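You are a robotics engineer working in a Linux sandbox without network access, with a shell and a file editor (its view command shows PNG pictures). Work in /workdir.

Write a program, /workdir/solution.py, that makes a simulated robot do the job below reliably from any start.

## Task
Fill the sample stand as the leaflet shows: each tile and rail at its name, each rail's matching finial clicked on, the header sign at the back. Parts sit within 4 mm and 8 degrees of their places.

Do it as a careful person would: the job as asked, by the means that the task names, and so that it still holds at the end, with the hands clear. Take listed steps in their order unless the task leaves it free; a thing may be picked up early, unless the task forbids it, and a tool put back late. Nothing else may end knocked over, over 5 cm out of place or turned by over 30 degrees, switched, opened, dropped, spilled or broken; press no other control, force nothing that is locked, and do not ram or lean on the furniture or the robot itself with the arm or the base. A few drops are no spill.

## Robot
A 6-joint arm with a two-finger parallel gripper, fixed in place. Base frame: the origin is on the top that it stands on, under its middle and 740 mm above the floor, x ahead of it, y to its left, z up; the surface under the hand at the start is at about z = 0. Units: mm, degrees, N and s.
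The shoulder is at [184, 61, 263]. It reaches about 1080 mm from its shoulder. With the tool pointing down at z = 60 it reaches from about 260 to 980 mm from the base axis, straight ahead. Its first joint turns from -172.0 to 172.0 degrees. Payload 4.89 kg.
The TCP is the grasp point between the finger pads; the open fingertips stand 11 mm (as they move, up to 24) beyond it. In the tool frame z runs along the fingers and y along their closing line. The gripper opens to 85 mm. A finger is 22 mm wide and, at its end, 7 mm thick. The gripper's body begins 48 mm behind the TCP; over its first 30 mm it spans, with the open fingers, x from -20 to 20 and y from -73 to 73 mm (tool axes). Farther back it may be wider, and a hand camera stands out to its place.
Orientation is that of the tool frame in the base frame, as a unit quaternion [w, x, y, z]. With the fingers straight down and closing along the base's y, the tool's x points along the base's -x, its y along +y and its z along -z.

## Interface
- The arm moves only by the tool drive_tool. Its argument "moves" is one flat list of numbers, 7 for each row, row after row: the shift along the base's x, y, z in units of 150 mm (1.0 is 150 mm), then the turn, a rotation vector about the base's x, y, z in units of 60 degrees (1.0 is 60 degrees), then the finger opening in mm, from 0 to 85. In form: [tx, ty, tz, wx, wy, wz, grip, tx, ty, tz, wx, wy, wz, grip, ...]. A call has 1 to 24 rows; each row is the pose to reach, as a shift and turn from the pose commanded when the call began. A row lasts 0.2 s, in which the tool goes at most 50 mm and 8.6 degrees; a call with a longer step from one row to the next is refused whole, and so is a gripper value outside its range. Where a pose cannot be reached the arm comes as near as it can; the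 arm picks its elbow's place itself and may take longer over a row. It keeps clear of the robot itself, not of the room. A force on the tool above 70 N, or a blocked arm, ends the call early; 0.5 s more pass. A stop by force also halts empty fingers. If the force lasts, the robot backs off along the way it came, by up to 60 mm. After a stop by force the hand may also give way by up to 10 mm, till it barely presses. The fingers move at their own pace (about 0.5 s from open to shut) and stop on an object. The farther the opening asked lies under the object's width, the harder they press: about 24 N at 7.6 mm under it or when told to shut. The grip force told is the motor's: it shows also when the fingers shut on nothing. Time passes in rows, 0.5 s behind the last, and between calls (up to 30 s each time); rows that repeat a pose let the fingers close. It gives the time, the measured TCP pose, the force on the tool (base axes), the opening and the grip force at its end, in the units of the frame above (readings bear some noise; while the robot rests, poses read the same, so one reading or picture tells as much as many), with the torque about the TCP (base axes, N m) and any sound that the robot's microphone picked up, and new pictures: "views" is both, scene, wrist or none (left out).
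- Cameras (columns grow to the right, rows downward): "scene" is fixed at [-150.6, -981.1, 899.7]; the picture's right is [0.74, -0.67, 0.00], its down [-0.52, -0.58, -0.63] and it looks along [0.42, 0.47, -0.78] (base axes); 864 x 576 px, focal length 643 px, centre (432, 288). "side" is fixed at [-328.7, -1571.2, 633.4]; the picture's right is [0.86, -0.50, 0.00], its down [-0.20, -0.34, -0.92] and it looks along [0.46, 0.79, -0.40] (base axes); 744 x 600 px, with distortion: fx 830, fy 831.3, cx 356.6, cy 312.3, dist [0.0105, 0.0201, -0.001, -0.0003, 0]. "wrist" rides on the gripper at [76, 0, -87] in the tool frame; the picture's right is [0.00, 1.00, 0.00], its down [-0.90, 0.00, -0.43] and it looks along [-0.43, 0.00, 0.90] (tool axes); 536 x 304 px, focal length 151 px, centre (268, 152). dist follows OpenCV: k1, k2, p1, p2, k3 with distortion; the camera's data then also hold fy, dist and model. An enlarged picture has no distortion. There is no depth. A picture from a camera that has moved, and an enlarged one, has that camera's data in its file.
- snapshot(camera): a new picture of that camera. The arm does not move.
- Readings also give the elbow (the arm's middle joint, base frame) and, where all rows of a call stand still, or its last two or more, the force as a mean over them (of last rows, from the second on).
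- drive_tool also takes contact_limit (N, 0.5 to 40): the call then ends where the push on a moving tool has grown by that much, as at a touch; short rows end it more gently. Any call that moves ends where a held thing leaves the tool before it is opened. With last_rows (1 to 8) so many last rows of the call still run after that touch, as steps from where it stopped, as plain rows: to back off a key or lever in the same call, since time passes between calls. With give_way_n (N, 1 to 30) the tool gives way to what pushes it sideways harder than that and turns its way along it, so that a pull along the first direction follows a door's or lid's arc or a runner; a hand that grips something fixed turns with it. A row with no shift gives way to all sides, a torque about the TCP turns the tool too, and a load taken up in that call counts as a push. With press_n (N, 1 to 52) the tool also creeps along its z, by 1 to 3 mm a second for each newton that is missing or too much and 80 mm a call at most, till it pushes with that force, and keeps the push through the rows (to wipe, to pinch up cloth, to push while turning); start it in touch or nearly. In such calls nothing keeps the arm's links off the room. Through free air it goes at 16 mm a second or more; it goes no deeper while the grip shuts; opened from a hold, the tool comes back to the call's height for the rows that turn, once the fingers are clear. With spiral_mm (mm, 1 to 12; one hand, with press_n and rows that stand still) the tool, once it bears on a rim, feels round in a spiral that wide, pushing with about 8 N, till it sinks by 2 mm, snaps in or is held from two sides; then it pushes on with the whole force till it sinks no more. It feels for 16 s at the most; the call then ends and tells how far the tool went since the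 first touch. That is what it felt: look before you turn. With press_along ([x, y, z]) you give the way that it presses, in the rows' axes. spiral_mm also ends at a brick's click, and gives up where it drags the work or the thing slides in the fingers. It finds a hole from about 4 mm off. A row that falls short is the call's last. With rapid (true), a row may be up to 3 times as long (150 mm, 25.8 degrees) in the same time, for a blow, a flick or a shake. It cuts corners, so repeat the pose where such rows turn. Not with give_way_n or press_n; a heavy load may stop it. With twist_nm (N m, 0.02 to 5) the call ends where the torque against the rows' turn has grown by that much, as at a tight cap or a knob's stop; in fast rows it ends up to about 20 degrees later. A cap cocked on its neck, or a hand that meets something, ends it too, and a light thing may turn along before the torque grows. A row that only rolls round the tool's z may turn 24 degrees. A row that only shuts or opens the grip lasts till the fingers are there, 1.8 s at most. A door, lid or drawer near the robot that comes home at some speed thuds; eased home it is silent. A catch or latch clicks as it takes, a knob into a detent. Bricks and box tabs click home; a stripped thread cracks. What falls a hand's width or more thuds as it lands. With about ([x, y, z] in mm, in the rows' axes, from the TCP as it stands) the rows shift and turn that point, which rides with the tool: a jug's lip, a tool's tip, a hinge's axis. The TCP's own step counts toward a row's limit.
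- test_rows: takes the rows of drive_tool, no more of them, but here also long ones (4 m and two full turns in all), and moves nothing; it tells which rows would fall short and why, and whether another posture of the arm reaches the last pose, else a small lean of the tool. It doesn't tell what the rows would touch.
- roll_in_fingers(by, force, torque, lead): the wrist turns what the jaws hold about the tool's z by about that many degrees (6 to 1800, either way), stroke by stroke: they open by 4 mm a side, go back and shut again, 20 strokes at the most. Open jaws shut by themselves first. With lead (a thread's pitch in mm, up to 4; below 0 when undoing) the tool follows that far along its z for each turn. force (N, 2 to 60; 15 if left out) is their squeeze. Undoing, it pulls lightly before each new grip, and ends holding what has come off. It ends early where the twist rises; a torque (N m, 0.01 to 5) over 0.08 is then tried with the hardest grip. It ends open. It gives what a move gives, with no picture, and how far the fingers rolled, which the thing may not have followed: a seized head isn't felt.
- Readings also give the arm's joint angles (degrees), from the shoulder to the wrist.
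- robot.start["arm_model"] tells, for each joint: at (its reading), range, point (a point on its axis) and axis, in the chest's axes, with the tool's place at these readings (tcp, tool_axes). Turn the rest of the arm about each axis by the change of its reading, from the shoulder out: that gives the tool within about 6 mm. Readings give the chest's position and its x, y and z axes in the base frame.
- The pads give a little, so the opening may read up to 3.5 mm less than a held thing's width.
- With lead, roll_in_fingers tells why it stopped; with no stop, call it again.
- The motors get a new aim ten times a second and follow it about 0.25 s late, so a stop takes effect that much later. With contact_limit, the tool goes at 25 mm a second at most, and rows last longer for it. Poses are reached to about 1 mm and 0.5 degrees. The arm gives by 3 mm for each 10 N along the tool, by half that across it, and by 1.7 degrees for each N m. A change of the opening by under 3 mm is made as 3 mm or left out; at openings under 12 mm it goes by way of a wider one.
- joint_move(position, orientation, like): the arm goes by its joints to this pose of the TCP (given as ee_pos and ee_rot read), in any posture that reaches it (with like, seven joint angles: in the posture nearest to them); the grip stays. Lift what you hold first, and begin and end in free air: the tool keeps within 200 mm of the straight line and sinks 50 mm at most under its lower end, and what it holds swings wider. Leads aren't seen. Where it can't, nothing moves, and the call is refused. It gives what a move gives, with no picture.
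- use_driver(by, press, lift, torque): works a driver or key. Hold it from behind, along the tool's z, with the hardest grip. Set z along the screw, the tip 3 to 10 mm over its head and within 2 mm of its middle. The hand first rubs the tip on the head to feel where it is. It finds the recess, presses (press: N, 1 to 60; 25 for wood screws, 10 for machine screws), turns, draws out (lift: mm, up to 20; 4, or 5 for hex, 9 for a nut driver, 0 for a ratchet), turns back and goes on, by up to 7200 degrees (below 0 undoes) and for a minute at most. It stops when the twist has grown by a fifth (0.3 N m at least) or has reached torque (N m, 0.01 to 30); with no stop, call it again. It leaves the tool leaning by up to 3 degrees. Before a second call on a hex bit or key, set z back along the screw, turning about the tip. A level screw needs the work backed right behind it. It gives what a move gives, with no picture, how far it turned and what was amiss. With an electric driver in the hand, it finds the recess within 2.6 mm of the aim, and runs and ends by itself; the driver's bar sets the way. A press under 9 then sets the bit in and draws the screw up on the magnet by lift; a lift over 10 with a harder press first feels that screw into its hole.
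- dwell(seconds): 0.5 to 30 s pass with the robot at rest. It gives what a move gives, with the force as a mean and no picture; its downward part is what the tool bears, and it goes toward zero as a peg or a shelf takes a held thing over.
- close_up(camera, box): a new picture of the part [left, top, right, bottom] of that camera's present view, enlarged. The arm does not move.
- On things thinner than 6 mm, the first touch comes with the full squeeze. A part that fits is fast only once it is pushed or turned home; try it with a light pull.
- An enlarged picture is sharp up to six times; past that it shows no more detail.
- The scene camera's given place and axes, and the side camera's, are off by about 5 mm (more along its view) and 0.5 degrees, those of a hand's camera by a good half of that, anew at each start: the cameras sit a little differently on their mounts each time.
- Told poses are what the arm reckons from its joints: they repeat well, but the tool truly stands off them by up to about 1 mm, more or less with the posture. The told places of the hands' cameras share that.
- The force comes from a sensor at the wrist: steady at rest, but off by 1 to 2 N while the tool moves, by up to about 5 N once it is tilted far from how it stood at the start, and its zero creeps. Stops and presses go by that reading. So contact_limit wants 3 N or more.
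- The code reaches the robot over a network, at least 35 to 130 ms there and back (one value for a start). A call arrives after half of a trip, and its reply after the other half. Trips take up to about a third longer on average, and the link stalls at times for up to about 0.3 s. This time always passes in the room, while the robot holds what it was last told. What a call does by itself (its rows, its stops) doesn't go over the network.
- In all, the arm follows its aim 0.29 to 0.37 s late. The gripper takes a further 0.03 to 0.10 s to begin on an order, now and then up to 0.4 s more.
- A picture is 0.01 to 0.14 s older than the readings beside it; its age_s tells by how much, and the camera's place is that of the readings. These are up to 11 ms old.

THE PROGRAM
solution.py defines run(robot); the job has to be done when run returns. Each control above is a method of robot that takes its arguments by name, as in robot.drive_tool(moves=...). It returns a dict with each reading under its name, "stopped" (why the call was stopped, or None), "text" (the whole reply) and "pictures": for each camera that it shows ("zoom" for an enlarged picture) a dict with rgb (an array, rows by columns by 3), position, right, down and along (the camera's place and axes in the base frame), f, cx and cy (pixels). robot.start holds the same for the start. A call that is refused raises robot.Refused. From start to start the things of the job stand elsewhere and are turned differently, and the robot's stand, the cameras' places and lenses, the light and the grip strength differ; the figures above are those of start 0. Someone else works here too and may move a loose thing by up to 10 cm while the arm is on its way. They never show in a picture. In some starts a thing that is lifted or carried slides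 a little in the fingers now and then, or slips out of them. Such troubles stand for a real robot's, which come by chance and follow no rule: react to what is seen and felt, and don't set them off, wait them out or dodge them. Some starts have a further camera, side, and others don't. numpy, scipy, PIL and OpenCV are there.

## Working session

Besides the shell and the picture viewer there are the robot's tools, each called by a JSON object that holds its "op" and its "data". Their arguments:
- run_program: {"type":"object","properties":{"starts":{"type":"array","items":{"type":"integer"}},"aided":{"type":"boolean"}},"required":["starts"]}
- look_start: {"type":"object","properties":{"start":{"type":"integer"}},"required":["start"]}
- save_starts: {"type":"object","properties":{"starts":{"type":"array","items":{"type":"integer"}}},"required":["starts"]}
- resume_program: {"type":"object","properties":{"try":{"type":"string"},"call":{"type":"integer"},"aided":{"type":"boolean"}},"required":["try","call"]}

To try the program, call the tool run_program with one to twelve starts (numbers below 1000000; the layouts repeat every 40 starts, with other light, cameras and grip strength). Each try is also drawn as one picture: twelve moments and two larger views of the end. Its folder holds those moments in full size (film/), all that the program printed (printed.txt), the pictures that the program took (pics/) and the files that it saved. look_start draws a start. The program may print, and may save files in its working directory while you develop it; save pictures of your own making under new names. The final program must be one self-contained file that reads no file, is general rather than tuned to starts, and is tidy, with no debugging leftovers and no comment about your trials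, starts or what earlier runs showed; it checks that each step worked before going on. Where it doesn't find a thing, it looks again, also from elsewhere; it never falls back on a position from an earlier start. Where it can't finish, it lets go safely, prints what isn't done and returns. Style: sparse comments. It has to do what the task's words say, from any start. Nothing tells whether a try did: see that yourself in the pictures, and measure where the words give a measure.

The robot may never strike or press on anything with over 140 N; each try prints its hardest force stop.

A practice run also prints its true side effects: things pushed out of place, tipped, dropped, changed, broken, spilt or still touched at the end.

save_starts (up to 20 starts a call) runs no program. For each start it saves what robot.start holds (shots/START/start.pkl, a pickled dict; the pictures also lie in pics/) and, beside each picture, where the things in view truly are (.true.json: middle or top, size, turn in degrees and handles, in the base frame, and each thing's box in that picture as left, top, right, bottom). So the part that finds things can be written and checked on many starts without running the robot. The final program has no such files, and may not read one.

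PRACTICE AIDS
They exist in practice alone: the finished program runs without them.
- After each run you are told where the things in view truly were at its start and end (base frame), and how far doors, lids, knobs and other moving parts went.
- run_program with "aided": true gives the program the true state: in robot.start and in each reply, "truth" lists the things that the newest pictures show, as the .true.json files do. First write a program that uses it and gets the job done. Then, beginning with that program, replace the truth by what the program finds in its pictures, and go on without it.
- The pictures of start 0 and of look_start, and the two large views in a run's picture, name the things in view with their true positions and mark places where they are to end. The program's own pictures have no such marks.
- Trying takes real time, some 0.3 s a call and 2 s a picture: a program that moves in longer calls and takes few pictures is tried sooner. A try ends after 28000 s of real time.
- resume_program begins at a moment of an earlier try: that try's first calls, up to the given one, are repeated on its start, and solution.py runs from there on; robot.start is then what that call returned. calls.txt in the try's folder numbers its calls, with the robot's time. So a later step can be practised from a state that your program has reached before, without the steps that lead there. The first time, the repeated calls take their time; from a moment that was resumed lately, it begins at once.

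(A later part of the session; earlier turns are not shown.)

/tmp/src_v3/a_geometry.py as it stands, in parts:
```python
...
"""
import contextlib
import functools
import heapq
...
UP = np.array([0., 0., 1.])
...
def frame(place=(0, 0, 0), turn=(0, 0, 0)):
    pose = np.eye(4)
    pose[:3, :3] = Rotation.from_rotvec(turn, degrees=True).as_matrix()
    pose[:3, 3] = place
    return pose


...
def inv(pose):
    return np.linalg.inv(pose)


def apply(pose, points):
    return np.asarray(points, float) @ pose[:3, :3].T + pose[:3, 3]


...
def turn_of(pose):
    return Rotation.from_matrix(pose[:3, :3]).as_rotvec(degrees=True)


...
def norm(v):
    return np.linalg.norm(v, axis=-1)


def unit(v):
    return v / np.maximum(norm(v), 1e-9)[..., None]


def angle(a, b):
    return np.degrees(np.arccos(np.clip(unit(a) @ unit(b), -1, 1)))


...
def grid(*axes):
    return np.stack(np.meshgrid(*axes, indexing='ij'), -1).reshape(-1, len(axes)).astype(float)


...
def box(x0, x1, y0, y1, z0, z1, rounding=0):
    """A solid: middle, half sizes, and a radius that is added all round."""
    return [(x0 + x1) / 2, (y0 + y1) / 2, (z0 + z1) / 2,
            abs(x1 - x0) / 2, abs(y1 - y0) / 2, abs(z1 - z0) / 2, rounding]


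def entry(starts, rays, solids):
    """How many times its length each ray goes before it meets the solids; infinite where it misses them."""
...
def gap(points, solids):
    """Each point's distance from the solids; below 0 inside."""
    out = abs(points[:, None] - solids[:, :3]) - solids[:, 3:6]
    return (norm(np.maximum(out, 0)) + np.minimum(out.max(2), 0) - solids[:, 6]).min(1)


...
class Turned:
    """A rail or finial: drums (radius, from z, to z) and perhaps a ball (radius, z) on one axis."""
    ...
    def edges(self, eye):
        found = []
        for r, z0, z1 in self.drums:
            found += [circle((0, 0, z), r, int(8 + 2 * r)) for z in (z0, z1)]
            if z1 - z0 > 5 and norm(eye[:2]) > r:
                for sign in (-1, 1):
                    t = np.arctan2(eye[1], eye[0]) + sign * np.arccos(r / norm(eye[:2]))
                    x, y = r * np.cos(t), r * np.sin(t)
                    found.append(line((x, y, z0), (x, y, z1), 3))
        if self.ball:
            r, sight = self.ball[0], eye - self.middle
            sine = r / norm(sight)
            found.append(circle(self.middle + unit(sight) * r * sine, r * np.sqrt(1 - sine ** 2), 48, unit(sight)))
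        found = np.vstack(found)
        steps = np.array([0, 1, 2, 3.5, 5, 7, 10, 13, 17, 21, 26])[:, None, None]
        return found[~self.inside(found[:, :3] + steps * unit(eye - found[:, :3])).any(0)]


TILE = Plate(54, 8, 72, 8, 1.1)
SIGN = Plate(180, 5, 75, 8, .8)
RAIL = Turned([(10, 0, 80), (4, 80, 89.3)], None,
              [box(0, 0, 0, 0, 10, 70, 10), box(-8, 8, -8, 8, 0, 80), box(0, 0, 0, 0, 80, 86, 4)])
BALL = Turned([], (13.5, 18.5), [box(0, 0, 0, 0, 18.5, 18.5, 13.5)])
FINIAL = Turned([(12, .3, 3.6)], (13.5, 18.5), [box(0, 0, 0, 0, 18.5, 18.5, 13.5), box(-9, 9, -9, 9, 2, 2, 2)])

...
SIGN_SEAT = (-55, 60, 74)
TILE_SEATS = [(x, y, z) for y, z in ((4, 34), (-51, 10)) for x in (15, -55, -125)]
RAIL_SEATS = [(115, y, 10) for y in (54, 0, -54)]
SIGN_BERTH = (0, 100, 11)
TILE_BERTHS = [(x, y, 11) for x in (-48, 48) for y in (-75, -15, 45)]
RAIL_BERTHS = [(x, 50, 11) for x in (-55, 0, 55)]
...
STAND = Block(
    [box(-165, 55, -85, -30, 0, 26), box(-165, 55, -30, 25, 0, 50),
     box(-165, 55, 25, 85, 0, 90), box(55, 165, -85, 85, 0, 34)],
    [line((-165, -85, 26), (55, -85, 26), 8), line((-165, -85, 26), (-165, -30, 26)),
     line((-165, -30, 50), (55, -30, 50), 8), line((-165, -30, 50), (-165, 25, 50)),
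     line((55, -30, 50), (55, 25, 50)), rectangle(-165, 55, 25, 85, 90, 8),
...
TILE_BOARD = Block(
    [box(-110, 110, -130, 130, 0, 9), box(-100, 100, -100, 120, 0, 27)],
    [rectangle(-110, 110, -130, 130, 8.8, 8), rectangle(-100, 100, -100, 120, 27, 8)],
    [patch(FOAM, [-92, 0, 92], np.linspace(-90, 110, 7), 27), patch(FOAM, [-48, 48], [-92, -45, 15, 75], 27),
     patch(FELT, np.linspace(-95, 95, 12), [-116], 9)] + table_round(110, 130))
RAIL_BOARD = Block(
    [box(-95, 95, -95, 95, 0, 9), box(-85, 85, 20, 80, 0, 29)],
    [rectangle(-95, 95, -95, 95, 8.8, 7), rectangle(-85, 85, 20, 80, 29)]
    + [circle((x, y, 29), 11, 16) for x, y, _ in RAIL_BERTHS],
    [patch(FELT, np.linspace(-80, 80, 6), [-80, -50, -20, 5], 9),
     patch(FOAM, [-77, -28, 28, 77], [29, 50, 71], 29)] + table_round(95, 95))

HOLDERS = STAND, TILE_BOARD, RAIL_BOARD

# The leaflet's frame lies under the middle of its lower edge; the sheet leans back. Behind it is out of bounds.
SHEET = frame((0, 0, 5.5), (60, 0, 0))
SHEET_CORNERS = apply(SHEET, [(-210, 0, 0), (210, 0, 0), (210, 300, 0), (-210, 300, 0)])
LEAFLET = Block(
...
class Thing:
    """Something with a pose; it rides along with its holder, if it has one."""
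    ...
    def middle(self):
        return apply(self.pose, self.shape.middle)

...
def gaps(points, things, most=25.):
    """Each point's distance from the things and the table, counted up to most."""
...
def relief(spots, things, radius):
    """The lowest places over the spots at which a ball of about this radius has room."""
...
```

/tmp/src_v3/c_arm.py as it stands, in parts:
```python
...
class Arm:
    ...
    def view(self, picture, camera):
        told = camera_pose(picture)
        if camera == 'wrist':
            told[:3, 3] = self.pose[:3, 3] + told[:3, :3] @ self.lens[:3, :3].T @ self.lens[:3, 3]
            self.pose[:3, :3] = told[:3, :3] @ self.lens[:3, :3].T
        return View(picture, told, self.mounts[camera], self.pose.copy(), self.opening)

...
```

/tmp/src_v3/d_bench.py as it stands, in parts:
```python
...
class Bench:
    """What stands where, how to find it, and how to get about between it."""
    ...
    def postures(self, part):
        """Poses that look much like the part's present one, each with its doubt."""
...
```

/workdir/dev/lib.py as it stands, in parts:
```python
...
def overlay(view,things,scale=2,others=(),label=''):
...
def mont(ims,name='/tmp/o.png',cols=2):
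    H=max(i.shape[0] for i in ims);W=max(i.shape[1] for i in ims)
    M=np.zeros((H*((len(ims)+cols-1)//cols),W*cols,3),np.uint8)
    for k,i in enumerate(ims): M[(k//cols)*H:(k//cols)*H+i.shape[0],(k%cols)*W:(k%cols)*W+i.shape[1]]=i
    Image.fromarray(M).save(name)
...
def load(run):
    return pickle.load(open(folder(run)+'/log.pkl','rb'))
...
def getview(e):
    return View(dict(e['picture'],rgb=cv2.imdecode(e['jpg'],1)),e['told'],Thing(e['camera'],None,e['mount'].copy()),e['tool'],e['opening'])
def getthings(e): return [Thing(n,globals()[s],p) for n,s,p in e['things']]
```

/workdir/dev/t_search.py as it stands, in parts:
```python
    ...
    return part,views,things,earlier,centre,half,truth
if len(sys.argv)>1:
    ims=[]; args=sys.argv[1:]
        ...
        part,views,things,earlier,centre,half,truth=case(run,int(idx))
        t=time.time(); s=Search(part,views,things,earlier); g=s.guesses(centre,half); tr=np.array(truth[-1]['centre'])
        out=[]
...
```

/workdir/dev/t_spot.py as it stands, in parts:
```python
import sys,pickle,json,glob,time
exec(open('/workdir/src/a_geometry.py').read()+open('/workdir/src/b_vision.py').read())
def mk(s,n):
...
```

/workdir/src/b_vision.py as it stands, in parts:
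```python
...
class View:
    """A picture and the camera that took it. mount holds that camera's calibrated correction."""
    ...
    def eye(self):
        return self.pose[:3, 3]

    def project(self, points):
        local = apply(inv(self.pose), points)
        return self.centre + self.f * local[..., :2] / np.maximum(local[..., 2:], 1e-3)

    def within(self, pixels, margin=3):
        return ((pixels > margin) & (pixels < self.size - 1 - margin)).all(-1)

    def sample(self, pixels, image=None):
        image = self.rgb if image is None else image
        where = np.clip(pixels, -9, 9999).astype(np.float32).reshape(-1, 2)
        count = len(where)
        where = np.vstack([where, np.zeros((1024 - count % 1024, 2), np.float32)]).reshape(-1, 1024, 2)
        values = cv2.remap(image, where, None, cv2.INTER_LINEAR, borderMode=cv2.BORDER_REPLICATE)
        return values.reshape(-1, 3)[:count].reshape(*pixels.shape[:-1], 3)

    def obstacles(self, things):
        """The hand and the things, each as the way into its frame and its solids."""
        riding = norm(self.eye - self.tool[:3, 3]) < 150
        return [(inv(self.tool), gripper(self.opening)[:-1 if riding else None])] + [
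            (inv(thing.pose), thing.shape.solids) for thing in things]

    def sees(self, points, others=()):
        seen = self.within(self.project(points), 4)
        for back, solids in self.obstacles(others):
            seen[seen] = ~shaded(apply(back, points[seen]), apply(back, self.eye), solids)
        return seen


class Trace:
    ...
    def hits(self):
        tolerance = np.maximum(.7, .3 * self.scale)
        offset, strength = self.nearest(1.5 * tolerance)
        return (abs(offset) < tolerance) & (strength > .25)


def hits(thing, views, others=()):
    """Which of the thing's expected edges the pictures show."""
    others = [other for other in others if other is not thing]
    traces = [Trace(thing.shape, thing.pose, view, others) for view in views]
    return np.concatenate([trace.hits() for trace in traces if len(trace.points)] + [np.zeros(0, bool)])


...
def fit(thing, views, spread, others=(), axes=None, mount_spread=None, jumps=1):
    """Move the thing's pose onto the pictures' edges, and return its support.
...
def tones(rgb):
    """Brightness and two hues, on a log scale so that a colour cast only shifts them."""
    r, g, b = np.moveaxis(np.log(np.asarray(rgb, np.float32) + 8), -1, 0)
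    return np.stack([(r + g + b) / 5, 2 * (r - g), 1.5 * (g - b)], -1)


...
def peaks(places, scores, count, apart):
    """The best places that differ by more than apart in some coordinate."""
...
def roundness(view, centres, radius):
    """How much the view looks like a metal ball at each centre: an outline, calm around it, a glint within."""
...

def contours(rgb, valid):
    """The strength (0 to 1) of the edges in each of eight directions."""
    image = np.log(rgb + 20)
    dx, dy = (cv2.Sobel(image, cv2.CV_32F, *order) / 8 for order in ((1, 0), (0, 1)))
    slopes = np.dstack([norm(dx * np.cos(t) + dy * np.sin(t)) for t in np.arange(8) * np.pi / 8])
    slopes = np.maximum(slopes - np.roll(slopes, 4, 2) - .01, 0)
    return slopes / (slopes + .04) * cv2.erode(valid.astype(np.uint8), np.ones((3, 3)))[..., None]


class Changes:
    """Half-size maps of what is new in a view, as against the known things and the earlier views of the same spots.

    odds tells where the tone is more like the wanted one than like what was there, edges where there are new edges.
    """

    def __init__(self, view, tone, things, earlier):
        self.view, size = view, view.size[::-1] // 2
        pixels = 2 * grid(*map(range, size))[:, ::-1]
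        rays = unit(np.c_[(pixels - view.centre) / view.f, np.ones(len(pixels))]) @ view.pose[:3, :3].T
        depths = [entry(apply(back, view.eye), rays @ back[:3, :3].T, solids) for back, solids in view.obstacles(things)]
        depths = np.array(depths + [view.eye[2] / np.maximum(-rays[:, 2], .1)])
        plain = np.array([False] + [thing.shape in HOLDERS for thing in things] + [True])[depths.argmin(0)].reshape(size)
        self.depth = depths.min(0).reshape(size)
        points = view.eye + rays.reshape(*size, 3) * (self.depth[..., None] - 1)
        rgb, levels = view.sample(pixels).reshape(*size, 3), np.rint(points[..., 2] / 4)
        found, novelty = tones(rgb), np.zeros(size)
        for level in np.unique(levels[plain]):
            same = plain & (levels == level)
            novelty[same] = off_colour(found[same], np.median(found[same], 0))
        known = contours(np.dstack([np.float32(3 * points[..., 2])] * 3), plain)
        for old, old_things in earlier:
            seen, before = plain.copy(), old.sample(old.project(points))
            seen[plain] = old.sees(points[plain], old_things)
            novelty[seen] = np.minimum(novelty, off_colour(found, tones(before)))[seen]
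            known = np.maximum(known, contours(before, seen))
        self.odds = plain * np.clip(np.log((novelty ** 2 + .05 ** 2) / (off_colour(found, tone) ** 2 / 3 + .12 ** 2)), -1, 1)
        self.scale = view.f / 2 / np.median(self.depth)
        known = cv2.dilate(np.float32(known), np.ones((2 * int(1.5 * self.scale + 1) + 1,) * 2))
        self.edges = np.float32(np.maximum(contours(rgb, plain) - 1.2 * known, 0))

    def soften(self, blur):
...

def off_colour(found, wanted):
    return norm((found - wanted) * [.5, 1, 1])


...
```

View /tmp/o.png

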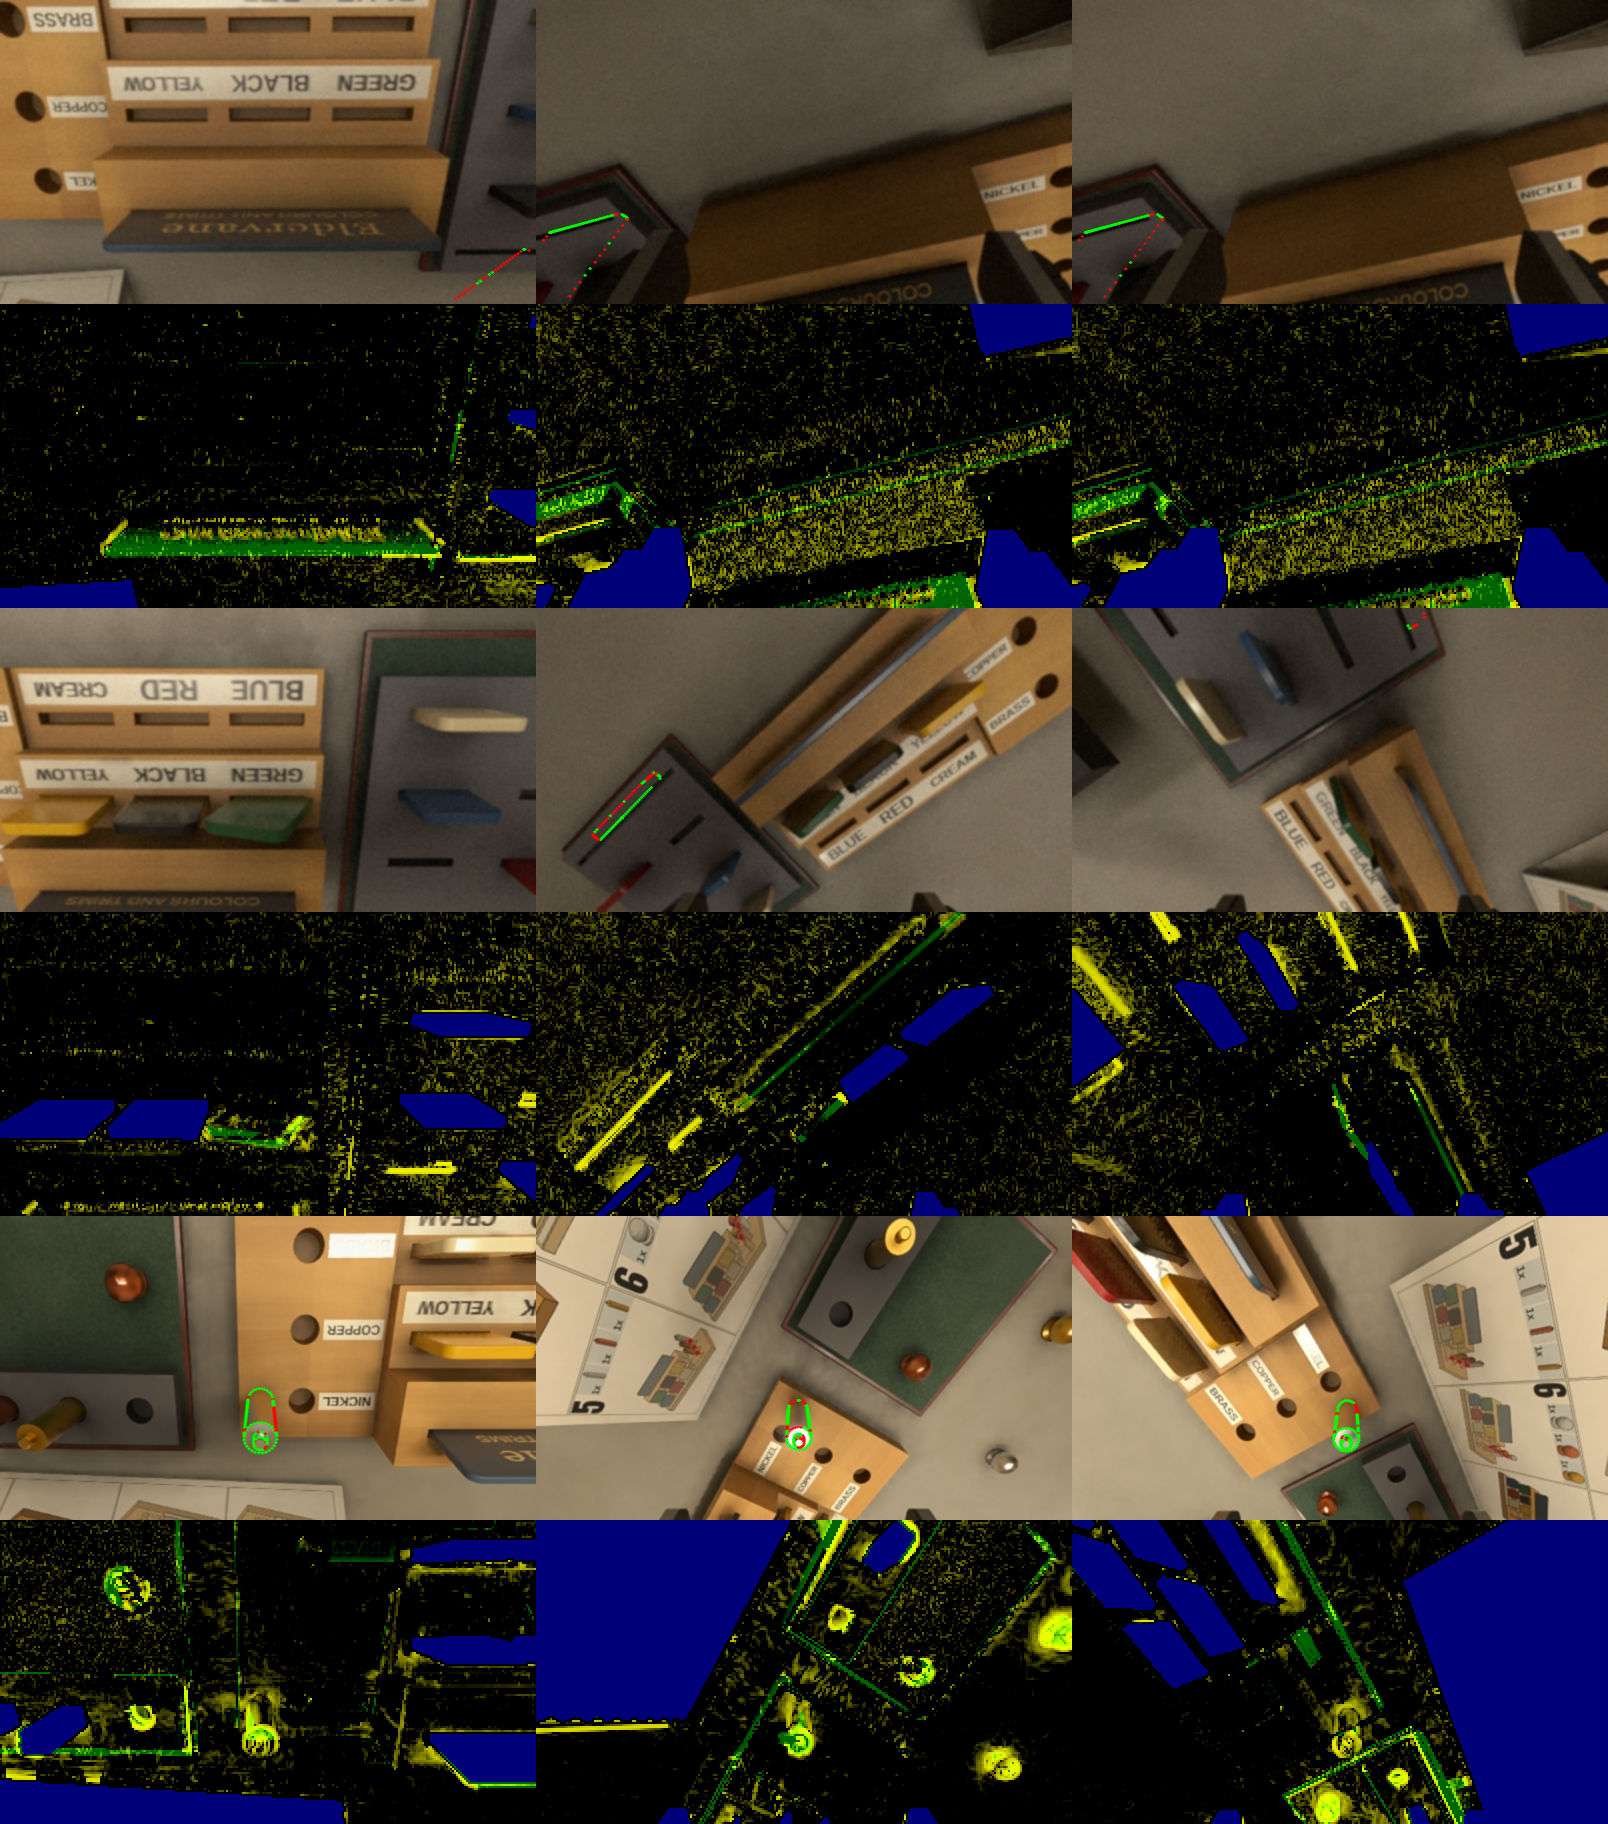

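```bash
cd /workdir; python3 - <<'EOF'
p='src/b_vision.py'; s=open(p).read()
a=s.index('def contours('); b=s.index('def off_colour(')
new='''def contours(rgb, valid):
    """The strength (0 to 1) of the edges in each of eight directions."""
    image, (y, x), slopes = np.log(np.float32(rgb) + 20), np.mgrid[-4:5, -4:5], []
    for t in np.arange(8) * np.pi / 8:
        across, along = x * np.cos(t) + y * np.sin(t), y * np.cos(t) - x * np.sin(t)
        kernel = across * np.exp(-across ** 2 / 1.3 - along ** 2 / 9)
        slopes.append(norm(cv2.filter2D(image, -1, kernel / (kernel * across).sum())))
    slopes = np.dstack(slopes)
    slopes = np.maximum(slopes - np.roll(slopes, 4, 2) - .008, 0)
    return slopes / (slopes + .03) * cv2.erode(np.uint8(valid), np.ones((5, 5)))[..., None]


class Changes:
    """Half-size maps of what is new in a view, as against the known things and the earlier views of the same spots.

    odds tells where the tone is more like the wanted one than like what was there, edges where there are new edges.
    """

    def __init__(self, view, tone, things, earlier):
        self.view, size = view, view.size[::-1] // 2
        pixels = 2 * grid(*map(range, size))[:, ::-1]
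        rays = unit(np.c_[(pixels - view.centre) / view.f, np.ones(len(pixels))]) @ view.pose[:3, :3].T
        depths = [entry(apply(back, view.eye), rays @ back[:3, :3].T, solids) for back, solids in view.obstacles(things)]
        depths = np.array(depths + [view.eye[2] / np.maximum(-rays[:, 2], .1)])
        plain = np.array([False] + [thing.shape in HOLDERS for thing in things] + [True])[depths.argmin(0)].reshape(size)
        self.depth = depths.min(0).reshape(size)
        points = view.eye + rays.reshape(*size, 3) * (self.depth[..., None] - 1)
        rgb, levels = cv2.pyrDown(view.rgb)[:size[0], :size[1]], np.rint(points[..., 2] / 4)
        found, novelty = tones(rgb), np.zeros(size)
        for level in np.unique(levels[plain]):
            same = plain & (levels == level)
            novelty[same] = off_colour(found[same], np.median(found[same], 0))
        known = contours(3 * points[..., 2:].repeat(3, 2), plain) / 2
        for thing in things:
            if thing.shape in BERTHS:
                slot = gap(apply(inv(thing.pose), points.reshape(-1, 3)), BERTHS[thing.shape]).reshape(size) < 3
                known[slot], novelty[slot] = 1, 0
        for old, old_things in earlier:
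            seen, before = plain.copy(), old.sample(old.project(points))
            seen[plain] = old.sees(points[plain], old_things)
            novelty[seen] = np.minimum(novelty, off_colour(found, tones(before)))[seen]
            known = np.maximum(known, contours(before, seen))
        self.odds = plain * np.clip(np.log((novelty ** 2 + .05 ** 2) / (off_colour(found, tone) ** 2 / 3 + .12 ** 2)), -1, 1)
        self.scale = view.f / 2 / np.median(self.depth)
        known = cv2.dilate(np.float32(known), np.ones((2 * int(1.2 * self.scale + 1) + 1,) * 2))
        edges = contours(rgb, plain)
        self.edges = np.float32(np.maximum(edges - 1.2 * known, .3 * edges))

    def soften(self, blur):
        """Spread the maps over about so many mm."""
        width = blur * self.scale
        edges = cv2.dilate(self.edges, cv2.getStructuringElement(cv2.MORPH_ELLIPSE, (2 * int(width + 1) + 1,) * 2))
        self.soft = cv2.GaussianBlur(np.float32(np.dstack([edges - .2, self.odds])), (0, 0), width / 2)

    def read(self, points, layers):
        """The soft maps' values at points in the camera's frame, or 0 where they are hidden; the last holds the odds."""
        pixels = (self.view.centre + 1 + self.view.f * points[..., :2] / np.maximum(points[..., 2:], 1)) / 2
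        column, row = np.moveaxis(np.clip(pixels, 0, self.view.size // 2 - 1).astype(int), -1, 0)
        shown = self.view.within(2 * pixels) & (norm(points) < self.depth[row, column] + 3)
        return self.soft[row, column, layers] * shown


class Search:
    """Random trials for the pose of a tile, rail or sign that lies anyhow."""

    def __init__(self, part, views, things, earlier):
        self.shape, self.views, self.things = part.shape, views, [thing for thing in things if thing is not part]
        self.maps = [Changes(view, part.tone, self.things, earlier) for view in views]
        shape, shares = part.shape, np.linspace(-.42, .42, 7)
        self.probes = grid(shares[1::2] * shape.width, [0], shares * shape.height)
        if shape is RAIL:
            rim = [(x, 0, z * 80 - 4.6, 0, 0, 11) for x in (-10, 10) for z in shares]
            rim += [(10 * np.cos(t), 10 * np.sin(t), z, -9 * np.sin(t), 9 * np.cos(t), 0)
                    for t in np.radians(np.arange(22, 360, 45)) for z in (-44.6, 35.4)]
        else:
            rim = [(x * shape.width, 0, z * shape.height, 0, 0, shape.height / 7) for x in (-.5, .5) for z in shares]
            rim += [(x * shape.width, 0, z * shape.height, shape.width / 7, 0, 0) for z in (-.5, .5) for x in shares]
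        self.rim, self.along = np.hsplit(np.array(rim), 2)

    def glimpse(self, changes, places, axes):
        """How well each trial's outline lies on new edges, and its face on the part's tone; in the camera's frame."""
        shape, sight, rim, weight = self.shape, -unit(places), self.rim + np.zeros((len(places), 1, 1)), 1
        if shape is RAIL:
            axes[:, 0] = unit(np.cross(sight, axes[:, 2]))
            axes[:, 1] = np.cross(axes[:, 2], axes[:, 0])
        facing = (axes * sight[:, None]).sum(2)
        if shape is RAIL:
            weight = (self.rim[:, 1] >= 0) | (self.rim[:, 2] * facing[:, 2:] > 0)
        else:
            rim[..., 1] = -np.sign(facing @ (self.rim * (self.along == 0)).T * facing[:, 1:2]) * shape.thickness / 2
        points, along = places[:, None] + rim @ axes, self.along @ axes
        step = along[..., :2] - points[..., :2] * along[..., 2:] / points[..., 2:]
        layers = np.rint(np.arctan2(step[..., 1], step[..., 0]) * 8 / np.pi + 4).astype(int) % 8
        outline = (changes.read(points, layers) * np.sqrt(norm(step) * norm(self.along)) * weight).sum(1)
        area = abs(facing) @ (shape.thickness / np.array([np.inf, shape.thickness, shape.height])) + .08
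        face = changes.read(places[:, None] + self.probes @ axes, -1).mean(1)
        return 2 * outline / norm(self.along).sum() + WEIGHT * area * face

    def score(self, places, turns, blur):
        total = 0
        for changes in self.maps:
            changes.soften(blur)
            back = inv(changes.view.pose)
            total += self.glimpse(changes, apply(back, places), (back[:3, :3] @ turns).transpose(0, 2, 1).copy())
        return total / len(self.maps)

    def merit(self, pose):
        return self.score(apply(pose, [self.shape.middle]), pose[None, :3, :3], 1)[0]

    def first_trials(self, centre, half, sockets, random, size):
        """Places and turns: mostly where the views show something new, and also askew in the sockets."""
        points = random.uniform([-half, -half, 0], [half, half, 150], (20 * size, 3)) + centre * [1, 1, 0]
        odds = -points[:, 2] / 80
        for changes in self.maps:
            changes.soften(8)
            changes.soft[..., 0] = changes.soft[..., :8].max(2) + changes.soft[..., -1]
            odds += 4 / len(self.maps) * changes.read(apply(inv(changes.view.pose), points), 0)
        odds = np.exp(odds) * (gaps(points, self.things) > 2)
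        places = random.choice(points, size, p=odds / odds.sum())
        angles = np.c_[random.uniform(0, 360, size), random.uniform(-60, 150, size).clip(0, 90), random.uniform(0, 360, size)]
        angles[::2, 2] = 0
        turns = Rotation.from_euler('ZXY', angles, degrees=True).as_matrix()
        for index, (pose, tilt) in enumerate(itertools.product(sockets, np.linspace(-45, 45, 91) * (self.shape is not RAIL))):
            askew = pose @ frame(self.shape.middle + random.uniform([-15, 0, 0], [15, 0, 20]), (0, tilt, 0))
            places[index], turns[index] = askew[:3, 3], askew[:3, :3]
        return places, turns

    def guesses(self, centre, half, sockets):
        """The likeliest poses round the centre, each with its merit."""
        random, size = np.random.default_rng(0), 24000
        places, turns = self.first_trials(centre, half, sockets, random, size)
        scores = self.score(places, turns, 7)
        for keep, spread in ((800, 12), (400, 9), (200, 7), (120, 5), (60, 4), (40, 3), (24, 2), (16, 1)):
            crowds, order = collections.defaultdict(itertools.count), np.argsort(-scores)
            order = sorted(order, key=lambda index: next(crowds[tuple(places[index, :2] // 60)]) >= keep // 5)
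            best = np.repeat(order[:keep], size // keep)
            noise = random.normal(size=(size, 6)) * spread * (random.random((size, 6)) < .5)
            places = places[best] + noise[:, :3]
            turns = Rotation.from_rotvec(noise[:, 3:] * 2, degrees=True).as_matrix() @ turns[best]
            scores = self.score(places, turns, .6 * spread)
            best = scores.reshape(keep, -1).argmax(1) + np.arange(keep) * (size // keep)
            places, turns, scores = places[best], turns[best], scores[best]
        found = []
        for place, turn in zip(places, turns):
            trial = Thing('trial', self.shape, frame(place, turn_of(turn)) @ frame(-self.shape.middle))
            shown = fit(trial, self.views, [2, 2, 2, 3, 3, 3], self.things, jumps=2)
            found.append((shown / 2 + self.merit(trial.pose), trial.pose))
        return sorted(found, key=first, reverse=True)


WEIGHT = .4


'''
open(p,'w').write(s[:a]+new+s[b:])
p='src/a_geometry.py'; s=open(p).read()
s=s.replace("import contextlib\n","import collections\nimport contextlib\n")
s=s.replace("HOLDERS = STAND, TILE_BOARD, RAIL_BOARD\n","""HOLDERS = STAND, TILE_BOARD, RAIL_BOARD
BERTHS = {TILE_BOARD: np.array([box(x - 28, x + 28, y - 5, y + 5, z, 27) for x, y, z in TILE_BERTHS]
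                               + [box(-91, 91, 97, 103, 11, 27)]),
          RAIL_BOARD: np.array([box(x, x, y, y, z, 29, 11) for x, y, z in RAIL_BERTHS])}
""")
open(p,'w').write(s)
p='dev/t_search.py'; s=open(p).read()
s=s.replace("g=s.guesses(centre,half)","g=s.guesses(centre,half,socks(part,things))")
s=s.replace("if len(sys.argv)>1:","""def socks(part,things):
    by={t.name:t.pose for t in things}
    st,bd,name={TILE:(TILE_SEATS,TILE_BERTHS,'tile board'),SIGN:([SIGN_SEAT],[SIGN_BERTH],'tile board'),RAIL:(RAIL_SEATS,RAIL_BERTHS,'rail board')}[part.shape]
    return [by['stand']@frame(x) for x in st]+[by[name]@frame(x) for x in bd]
if len(sys.argv)>1:""")
open(p,'w').write(s)
EOF
export OMP_NUM_THREADS=1 OPENBLAS_NUM_THREADS=1; (python3 dev/t_search.py 14 0 > /tmp/a.txt 2>&1 &  python3 dev/t_search.py 14 1 > /tmp/b.txt 2>&1; wait); cat /tmp/a.txt /tmp/b.txt
```

```text
14:42:78 copper rail [512. -19.  10.] 90 t24 1.28 0.97 d5 | 0.73 0.61 d32 | 0.39 0.31 d48
14:53:65 blue tile [ 642. -127.    4.] 90 t16 2.07 1.63 d0 | 0.82 0.66 d27 | 0.51 0.36 d26
14:58:26 yellow tile [ 837. -219.   63.] 0 t15 1.01 0.56 d0 | 0.43 0.18 d135 | 0.42 0.22 d142
14:74:26 yellow tile [ 583. -216.   76.] 48 t20 1.43 1.01 d0 | 0.41 0.24 d20 | 0.36 0.18 d38
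14:79:105 green tile [ 304. -358.   77.] 21 t20 0.40 0.10 d199 | 0.36 0.12 d77 | 0.34 0.08 d204
14:79:299 green tile [ 304. -359.   77.] 21 t19 0.43 0.15 d81 | 0.40 0.12 d200 | 0.39 0.15 d79
14:53:53 blue tile [ 797. -249.   31.] 90 t25 1.09 0.75 d2 | 0.37 0.06 d43 | 0.29 0.13 d21
14:53:77 nickel rail [ 383. -372.   79.] 0 t18 0.73 0.34 d4 | 0.47 0.27 d152 | 0.40 0.24 d141
14:66:47 blue tile [ 707. -268.   47.] 49 t15 1.29 0.84 d1 | 0.44 0.02 d159 | 0.44 0.02 d150
14:79:49 header sign [ 359. -425.  112.] 2 t20 0.47 0.09 d11 | 0.43 0.08 d33 | 0.42 0.09 d29
14:79:255 header sign [ 360. -424.  112.] 0 t22 0.54 0.16 d16 | 0.51 0.18 d27 | 0.39 0.15 d37
14:79:385 header sign [ 358. -424.  112.] 4 t22 0.45 0.11 d15 | 0.42 0.06 d123 | 0.38 0.02 d28
```

```bash
cd /workdir; grep -h "examine .* finial" runs/013*/trace.txt runs/014*/trace.txt | grep -v " fit " | grep -v "tilt 0" | wc -l; for d in runs/013* runs/014*; do grep "examine .* finial" $d/trace.txt | grep -v " fit " | grep -v "tilt [012]$" | cut -c1-150 | head -4 | sed "s/^/${d:5} /"; done; cat > /tmp/f.py <<'EOF'
exec(open('/workdir/dev/lib.py').read())
L=load('14:79'); ims=[]
F=Turned([(12,.3,3.6),(8,3.6,7.6)],(13.5,18.5),FINIAL.solids)
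for i in (186,187,188,189):
    e=L[i]; v=getview(e); pose=[p for n,s,p,m in e['fits'] if 'finial' in n] or [p for n,s,p in e['things'] if 'nickel finial' in n]
    t=Thing('f',F,pose[-1]); c=v.project(t.middle[None])[0]
    for th in ([],[t]):
        im=overlay(v,th,3); x,y=(c*3).astype(int); im=np.pad(im,((400,400),(400,400),(0,0)))[y+400-260:y+400+190,x+400-210:x+400+210]
        ims.append(im)
mont(ims,cols=4)
EOF
python3 /tmp/f.py
```

```text
25
013_start54 [425] examine copper finial True 72 [ 341.35 -286.01   19.55] [0.82 0.06 0.57] TRUE [339.0, -287.0, 18.0] yaw 80.0 tilt 55
013_start66 [514] examine copper finial True 81 [ 283.38 -174.21   13.81] [ 0.98 -0.2  -0.03] TRUE [281.0, -174.0, 13.0] yaw -102.0 tilt 90
014_start66 [623] examine copper finial True 86 merit None [ 283.56 -174.13   13.22] [ 0.98 -0.19 -0.01] TRUE [281.0, -174.0, 13.0] yaw -102.0 tilt 90
014_start79 [1174] examine nickel finial True 156 merit 0.0 [ 204.3  -769.44   13.66] [-0.51 -0.86  0.09] TRUE [207.0, -769.0, 13.0] yaw 96.0 tilt 90
014_start79 [1221] examine nickel finial False 161 merit None [ 213.61 -774.01   19.19] [ 0. -0.  1.] TRUE [207.0, -769.0, 13.0] yaw 96.0 tilt 90
014_start79 [1254] examine nickel finial False 165 merit None [ 219.81 -776.61   23.31] [0. 0. 1.] TRUE [207.0, -769.0, 13.0] yaw 96.0 tilt 90
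014_start79 [1343] examine nickel finial False 176 merit None [ 293.06 -387.22   63.63] [-0.41  0.9   0.14] TRUE [207.0, -769.0, 13.0] yaw 96.0 tilt 90
```

View /tmp/o.png

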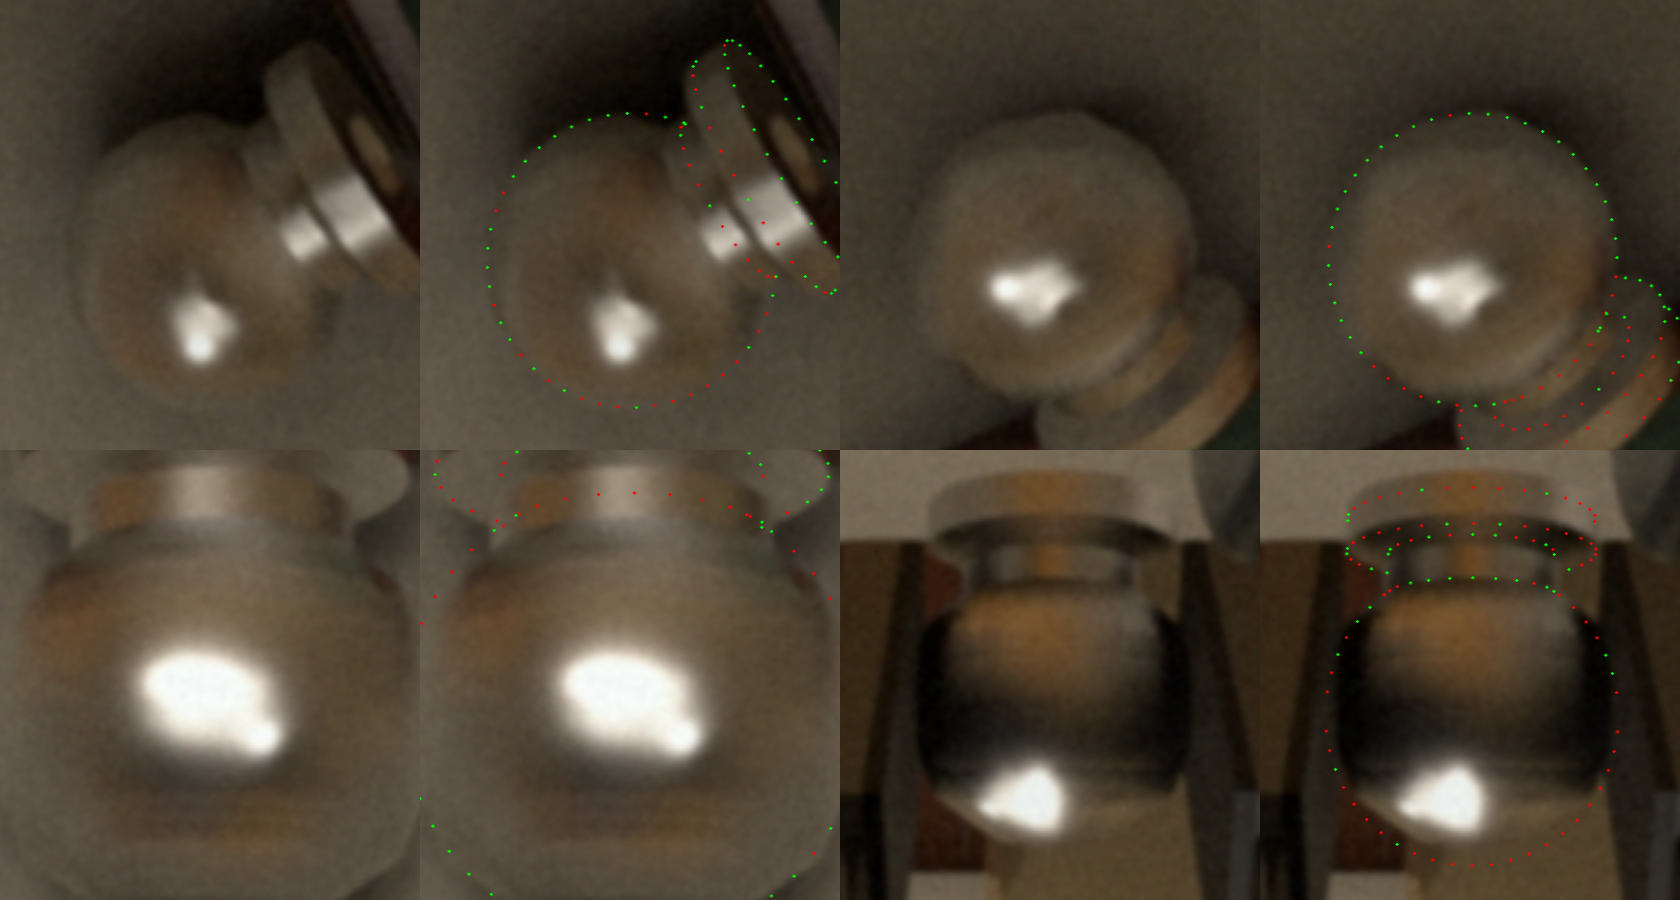

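```bash
cd /workdir; python3 - <<'EOF'
p='src/a_geometry.py'; s=open(p).read()
s=s.replace("FINIAL = Turned([(12, .3, 3.6)], (13.5, 18.5), [box(0, 0, 0, 0, 18.5, 18.5, 13.5), box(-9, 9, -9, 9, 2, 2, 2)])",
"FINIAL = Turned([(12, .2, 3.9), (8, 3.9, 7.7)], (13.5, 18.5),\n                [box(0, 0, 0, 0, 18.5, 18.5, 13.5), box(-9, 9, -9, 9, 2, 2, 2)])")
s=s.replace("if z1 - z0 > 5 and norm(eye[:2]) > r:","if norm(eye[:2]) > r:")
open(p,'w').write(s)
EOF
cat > dev/t_fin.py <<'EOF'
exec(open('/workdir/dev/lib.py').read())
def shrink(e,k):
    e=dict(e); im=cv2.imdecode(e['jpg'],1)
    im=cv2.resize(im,None,fx=1/k,fy=1/k,interpolation=cv2.INTER_AREA)
    return View(dict({n:v/k for n,v in e['picture'].items()},rgb=im),e['told'],Thing(e['camera'],None,e['mount'].copy()),e['tool'],e['opening'])
cases=[]
for d in sorted(glob.glob('/workdir/runs/01[34]_*')):
    L=None; seen=set()
    for m in re.finditer(r'examine (\w+ finial) (\w+) (\d+) .*?\[(.*?)\] \[.*?\] TRUE (\[.*?\]) yaw \S+ tilt (\d+)',open(d+'/trace.txt').read()):
        tr=np.array(eval(m[5])); i=int(m[3])
        if norm(np.array(m[4].split(),float)-tr)>25 or ('nickel' not in m[1] and int(m[6])<5) or i>260: continue
        L=L or pickle.load(open(d+'/log.pkl','rb'))
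        es=[e for e in L[i-1:i+1] if e['who']=='examine']
        cases.append((d[-11:],i,m[1],tr,int(m[6]),es))
pickle.dump(cases,open('/tmp/fin.pkl','wb')); print(len(cases))
EOF
python3 dev/t_fin.py; cat > dev/t_fin2.py <<'EOF'
exec(open('/workdir/dev/t_fin.py').read().split('cases=[]')[0])
k=float(sys.argv[1]); ims=[]
for run,i,name,tr,tilt,es in pickle.load(open('/tmp/fin.pkl','rb')):
    t0=time.time()
    views=[shrink(e,k) for e in es]; things=getthings(es[0]); part=[t for t in things if t.name==name][0]; others=[t for t in things if t is not part]
    holders=[t for t in things if t.shape in HOLDERS]
    steps=np.arange(-18,19,1.5); points=relief(part.middle[:2]+grid(steps,steps),holders,13)
    points=np.vstack([points+h*UP for h in (0,2,4,6)])
    scores=sum(roundness(v,points,13.5) for v in views)
    ranked=[]
    for point,sc in peaks(points,scores,2,5):
        ball=Thing('b',BALL,frame(point-BALL.middle)); sb=fit(ball,views,[1.5,1.5,1.5,0,0,0],others)
        part.pose=ball.pose
        b=Bench.__new__(Bench); b.things=things
        for part.pose,doubt in b.postures(part):
            fit(part,views,doubt,others)
            shown,afloat=hits(part,views,others),abs(gaps(part.hull,others).min())
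            ranked.append((shown.sum()-.7*(~shown).sum()-4*np.clip(afloat-1.5,0,6),afloat,part.pose,shown.mean(),sb))
    ranked.sort(key=first,reverse=True); best=ranked[0]
    second=[r for r in ranked if angle(r[2][:3,2],best[2][:3,2])>25][0]
    print(run,i,name[:6],len(views),'tilt',tilt,round(angle(best[2][:3,2],UP)),'err',apply(best[2],(0,0,16))-tr,'axis',best[2][:3,2],f'score {best[0]:.0f} 2nd {second[0]:.0f} sup {best[3]:.2f} ball {best[4]:.2f} t{time.time()-t0:.0f}',flush=True)
EOF
export OMP_NUM_THREADS=1 OPENBLAS_NUM_THREADS=1; (python3 dev/t_fin2.py 1 > /tmp/a.txt 2>&1 &  python3 dev/t_fin2.py 2.2 > /tmp/b.txt 2>&1; wait); cat /tmp/a.txt; echo; cat /tmp/b.txt
```

```text
23
013_start40 87 nickel 2 tilt 0 0 err [ 0.06 -0.39  0.68] axis [0. 0. 1.] score 87 2nd 69 sup 0.70 ball 0.66 t10
013_start53 102 nickel 2 tilt 0 0 err [ 0.13 -0.12  0.33] axis [-0.  0.  1.] score 75 2nd -20 sup 0.66 ball 0.37 t12
013_start54 63 nickel 2 tilt 0 0 err [ 0.01  1.   -0.26] axis [-0. -0.  1.] score 66 2nd -18 sup 0.63 ball 0.45 t11
013_start54 72 copper 2 tilt 55 28 err [ 9.33 17.3  32.09] axis [ 0.34 -0.33  0.88] score -19 2nd -19 sup 0.34 ball 0.26 t10
013_start58 65 nickel 2 tilt 0 0 err [-0.04 -0.06  0.39] axis [-0. -0.  1.] score 94 2nd 46 sup 0.71 ball 0.66 t9
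013_start66 64 nickel 2 tilt 0 59 err [ 21.83 -10.6   -4.18] axis [-0.85  0.08  0.52] score -14 2nd -17 sup 0.49 ball 0.35 t10
013_start66 70 nickel 1 tilt 0 85 err [ 3.11 -1.21  2.42] axis [-0.92  0.4   0.08] score 27 2nd 20 sup 0.61 ball 0.56 t4
013_start66 75 nickel 2 tilt 0 60 err [ 21.04 -10.52  -5.72] axis [-0.78  0.38  0.5 ] score -18 2nd -19 sup 0.47 ball 0.44 t10
013_start66 81 copper 2 tilt 90 90 err [-0.13  0.32  0.86] axis [ 0.98 -0.21  0.  ] score 91 2nd 28 sup 0.66 ball 0.65 t12
013_start74 76 nickel 2 tilt 0 0 err [-0.38 -0.23  0.15] axis [-0.  0.  1.] score 71 2nd 42 sup 0.72 ball 0.68 t10
013_start76 66 nickel 2 tilt 0 0 err [-0.05  0.51  0.17] axis [-0. -0.  1.] score 82 2nd 37 sup 0.72 ball 0.66 t11
014_start42 93 nickel 2 tilt 0 0 err [0.06 0.02 0.2 ] axis [ 0. -0.  1.] score 96 2nd 67 sup 0.73 ball 0.80 t11
014_start58 73 nickel 2 tilt 0 0 err [-0.28  0.22  0.14] axis [-0.  0.  1.] score 99 2nd 46 sup 0.73 ball 0.41 t12
014_start66 80 nickel 2 tilt 0 52 err [20.78 -9.79 -6.25] axis [-0.77  0.17  0.62] score -13 2nd -23 sup 0.51 ball 0.38 t12
014_start66 86 copper 2 tilt 90 43 err [-9.28  5.6   5.61] axis [-0.47  0.49  0.74] score -27 2nd -41 sup 0.33 ball 0.23 t13
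014_start74 71 nickel 2 tilt 0 0 err [-0.29 -0.24  0.25] axis [-0.  0.  1.] score 90 2nd 55 sup 0.69 ball 0.71 t14
014_start79 156 nickel 2 tilt 90 90 err [15.46 16.69  8.44] axis [-0.55 -0.84  0.  ] score 34 2nd 26 sup 0.50 ball 0.48 t12
014_start79 161 nickel 1 tilt 90 65 err [14.11  9.96 14.05] axis [-0.76  0.5   0.42] score 30 2nd 28 sup 0.57 ball 0.40 t6
014_start79 165 nickel 1 tilt 90 75 err [14.01  9.95  8.62] axis [-0.85  0.45  0.26] score 27 2nd 18 sup 0.56 ball 0.42 t6
014_start79 187 nickel 2 tilt 90 60 err [15.93 18.89 13.8 ] axis [-0.83 -0.25  0.49] score 38 2nd 35 sup 0.53 ball 0.49 t12
014_start79 211 nickel 1 tilt 90 89 err [ 0.05 -0.06  1.06] axis [ 0.02 -1.    0.01] score 50 2nd 16 sup 0.69 ball 0.40 t6
014_start79 215 nickel 1 tilt 90 90 err [ 0.14 -0.27  0.55] axis [ 0.01 -1.    0.01] score 46 2nd 15 sup 0.67 ball 0.44 t7
014_start79 233 nickel 1 tilt 90 90 err [-0.1  -0.47  0.16] axis [ 0.01 -1.    0.  ] score 43 2nd 11 sup 0.65 ball 0.54 t7

013_start40 87 nickel 2 tilt 0 0 err [ 0.04 -0.34  0.7 ] axis [0. 0. 1.] score 74 2nd 43 sup 0.66 ball 0.62 t11
013_start53 102 nickel 2 tilt 0 0 err [ 0.02 -0.15  0.33] axis [-0. -0.  1.] score 45 2nd -4 sup 0.56 ball 0.35 t10
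013_start54 63 nickel 2 tilt 0 0 err [-0.1   1.01 -0.03] axis [-0. -0.  1.] score 38 2nd 3 sup 0.54 ball 0.46 t10
013_start54 72 copper 2 tilt 55 0 err [ 2.01 16.03 -2.04] axis [0. 0. 1.] score 2 2nd -2 sup 0.42 ball 0.36 t9
013_start58 65 nickel 2 tilt 0 0 err [-0.4  -0.18  0.15] axis [-0. -0.  1.] score 61 2nd 34 sup 0.61 ball 0.34 t8
013_start66 64 nickel 2 tilt 0 0 err [ 0.36 -0.38  0.05] axis [-0. -0.  1.] score 24 2nd 6 sup 0.51 ball 0.40 t9
013_start66 70 nickel 1 tilt 0 85 err [-0.01 -0.01 -3.11] axis [-0.91  0.4   0.09] score 42 2nd 17 sup 0.68 ball 0.48 t5
013_start66 75 nickel 2 tilt 0 84 err [-1.49  0.24 -5.24] axis [-0.91  0.39  0.11] score 5 2nd -13 sup 0.44 ball 0.42 t10
013_start66 81 copper 2 tilt 90 91 err [-0.15  0.29  0.6 ] axis [ 0.98 -0.21 -0.01] score 86 2nd 21 sup 0.65 ball 0.65 t10
013_start74 76 nickel 2 tilt 0 0 err [-0.45 -0.14  0.02] axis [-0.  0.  1.] score 33 2nd 2 sup 0.55 ball 0.36 t9
013_start76 66 nickel 2 tilt 0 0 err [-0.02  0.54  0.17] axis [-0.  0.  1.] score 34 2nd 18 sup 0.54 ball 0.51 t11
014_start42 93 nickel 2 tilt 0 0 err [0.05 0.03 0.14] axis [-0. -0.  1.] score 75 2nd 42 sup 0.66 ball 0.62 t10
014_start58 73 nickel 2 tilt 0 0 err [-0.54  0.08  0.02] axis [-0.  0.  1.] score 68 2nd 50 sup 0.63 ball 0.73 t11
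014_start66 80 nickel 2 tilt 0 0 err [ 0.19 -0.12  0.11] axis [-0.  0.  1.] score 38 2nd -12 sup 0.56 ball 0.33 t11
014_start66 86 copper 2 tilt 90 25 err [-10.1    5.96   4.71] axis [-0.04  0.42  0.91] score -14 2nd -28 sup 0.36 ball 0.31 t12
014_start74 71 nickel 2 tilt 0 0 err [-0.45 -0.17  0.05] axis [-0.  0.  1.] score 70 2nd 34 sup 0.63 ball 0.58 t13
014_start79 156 nickel 2 tilt 90 30 err [-7.35  0.39  3.05] axis [-0.25 -0.44  0.86] score 10 2nd 6 sup 0.46 ball 0.36 t11
014_start79 161 nickel 1 tilt 90 25 err [10.33 13.13  6.42] axis [0.35 0.22 0.91] score 14 2nd 13 sup 0.55 ball 0.46 t6
014_start79 165 nickel 1 tilt 90 32 err [0.78 6.75 1.58] axis [-0.44  0.29  0.85] score 8 2nd 4 sup 0.54 ball 0.38 t5
014_start79 187 nickel 2 tilt 90 16 err [-7.71 -0.44  2.78] axis [-0.16  0.22  0.96] score 2 2nd -6 sup 0.44 ball 0.31 t12
014_start79 211 nickel 1 tilt 90 89 err [-0.09 -0.16  0.91] axis [ 0.01 -1.    0.01] score 52 2nd 10 sup 0.70 ball 0.44 t6
014_start79 215 nickel 1 tilt 90 41 err [ 3.56 -1.98  5.76] axis [0.34 0.56 0.76] score -1 2nd -2 sup 0.40 ball 0.23 t6
014_start79 233 nickel 1 tilt 90 89 err [-0.39 -1.06 -1.03] axis [ 0.01 -1.    0.01] score 46 2nd 8 sup 0.67 ball 0.52 t5
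```

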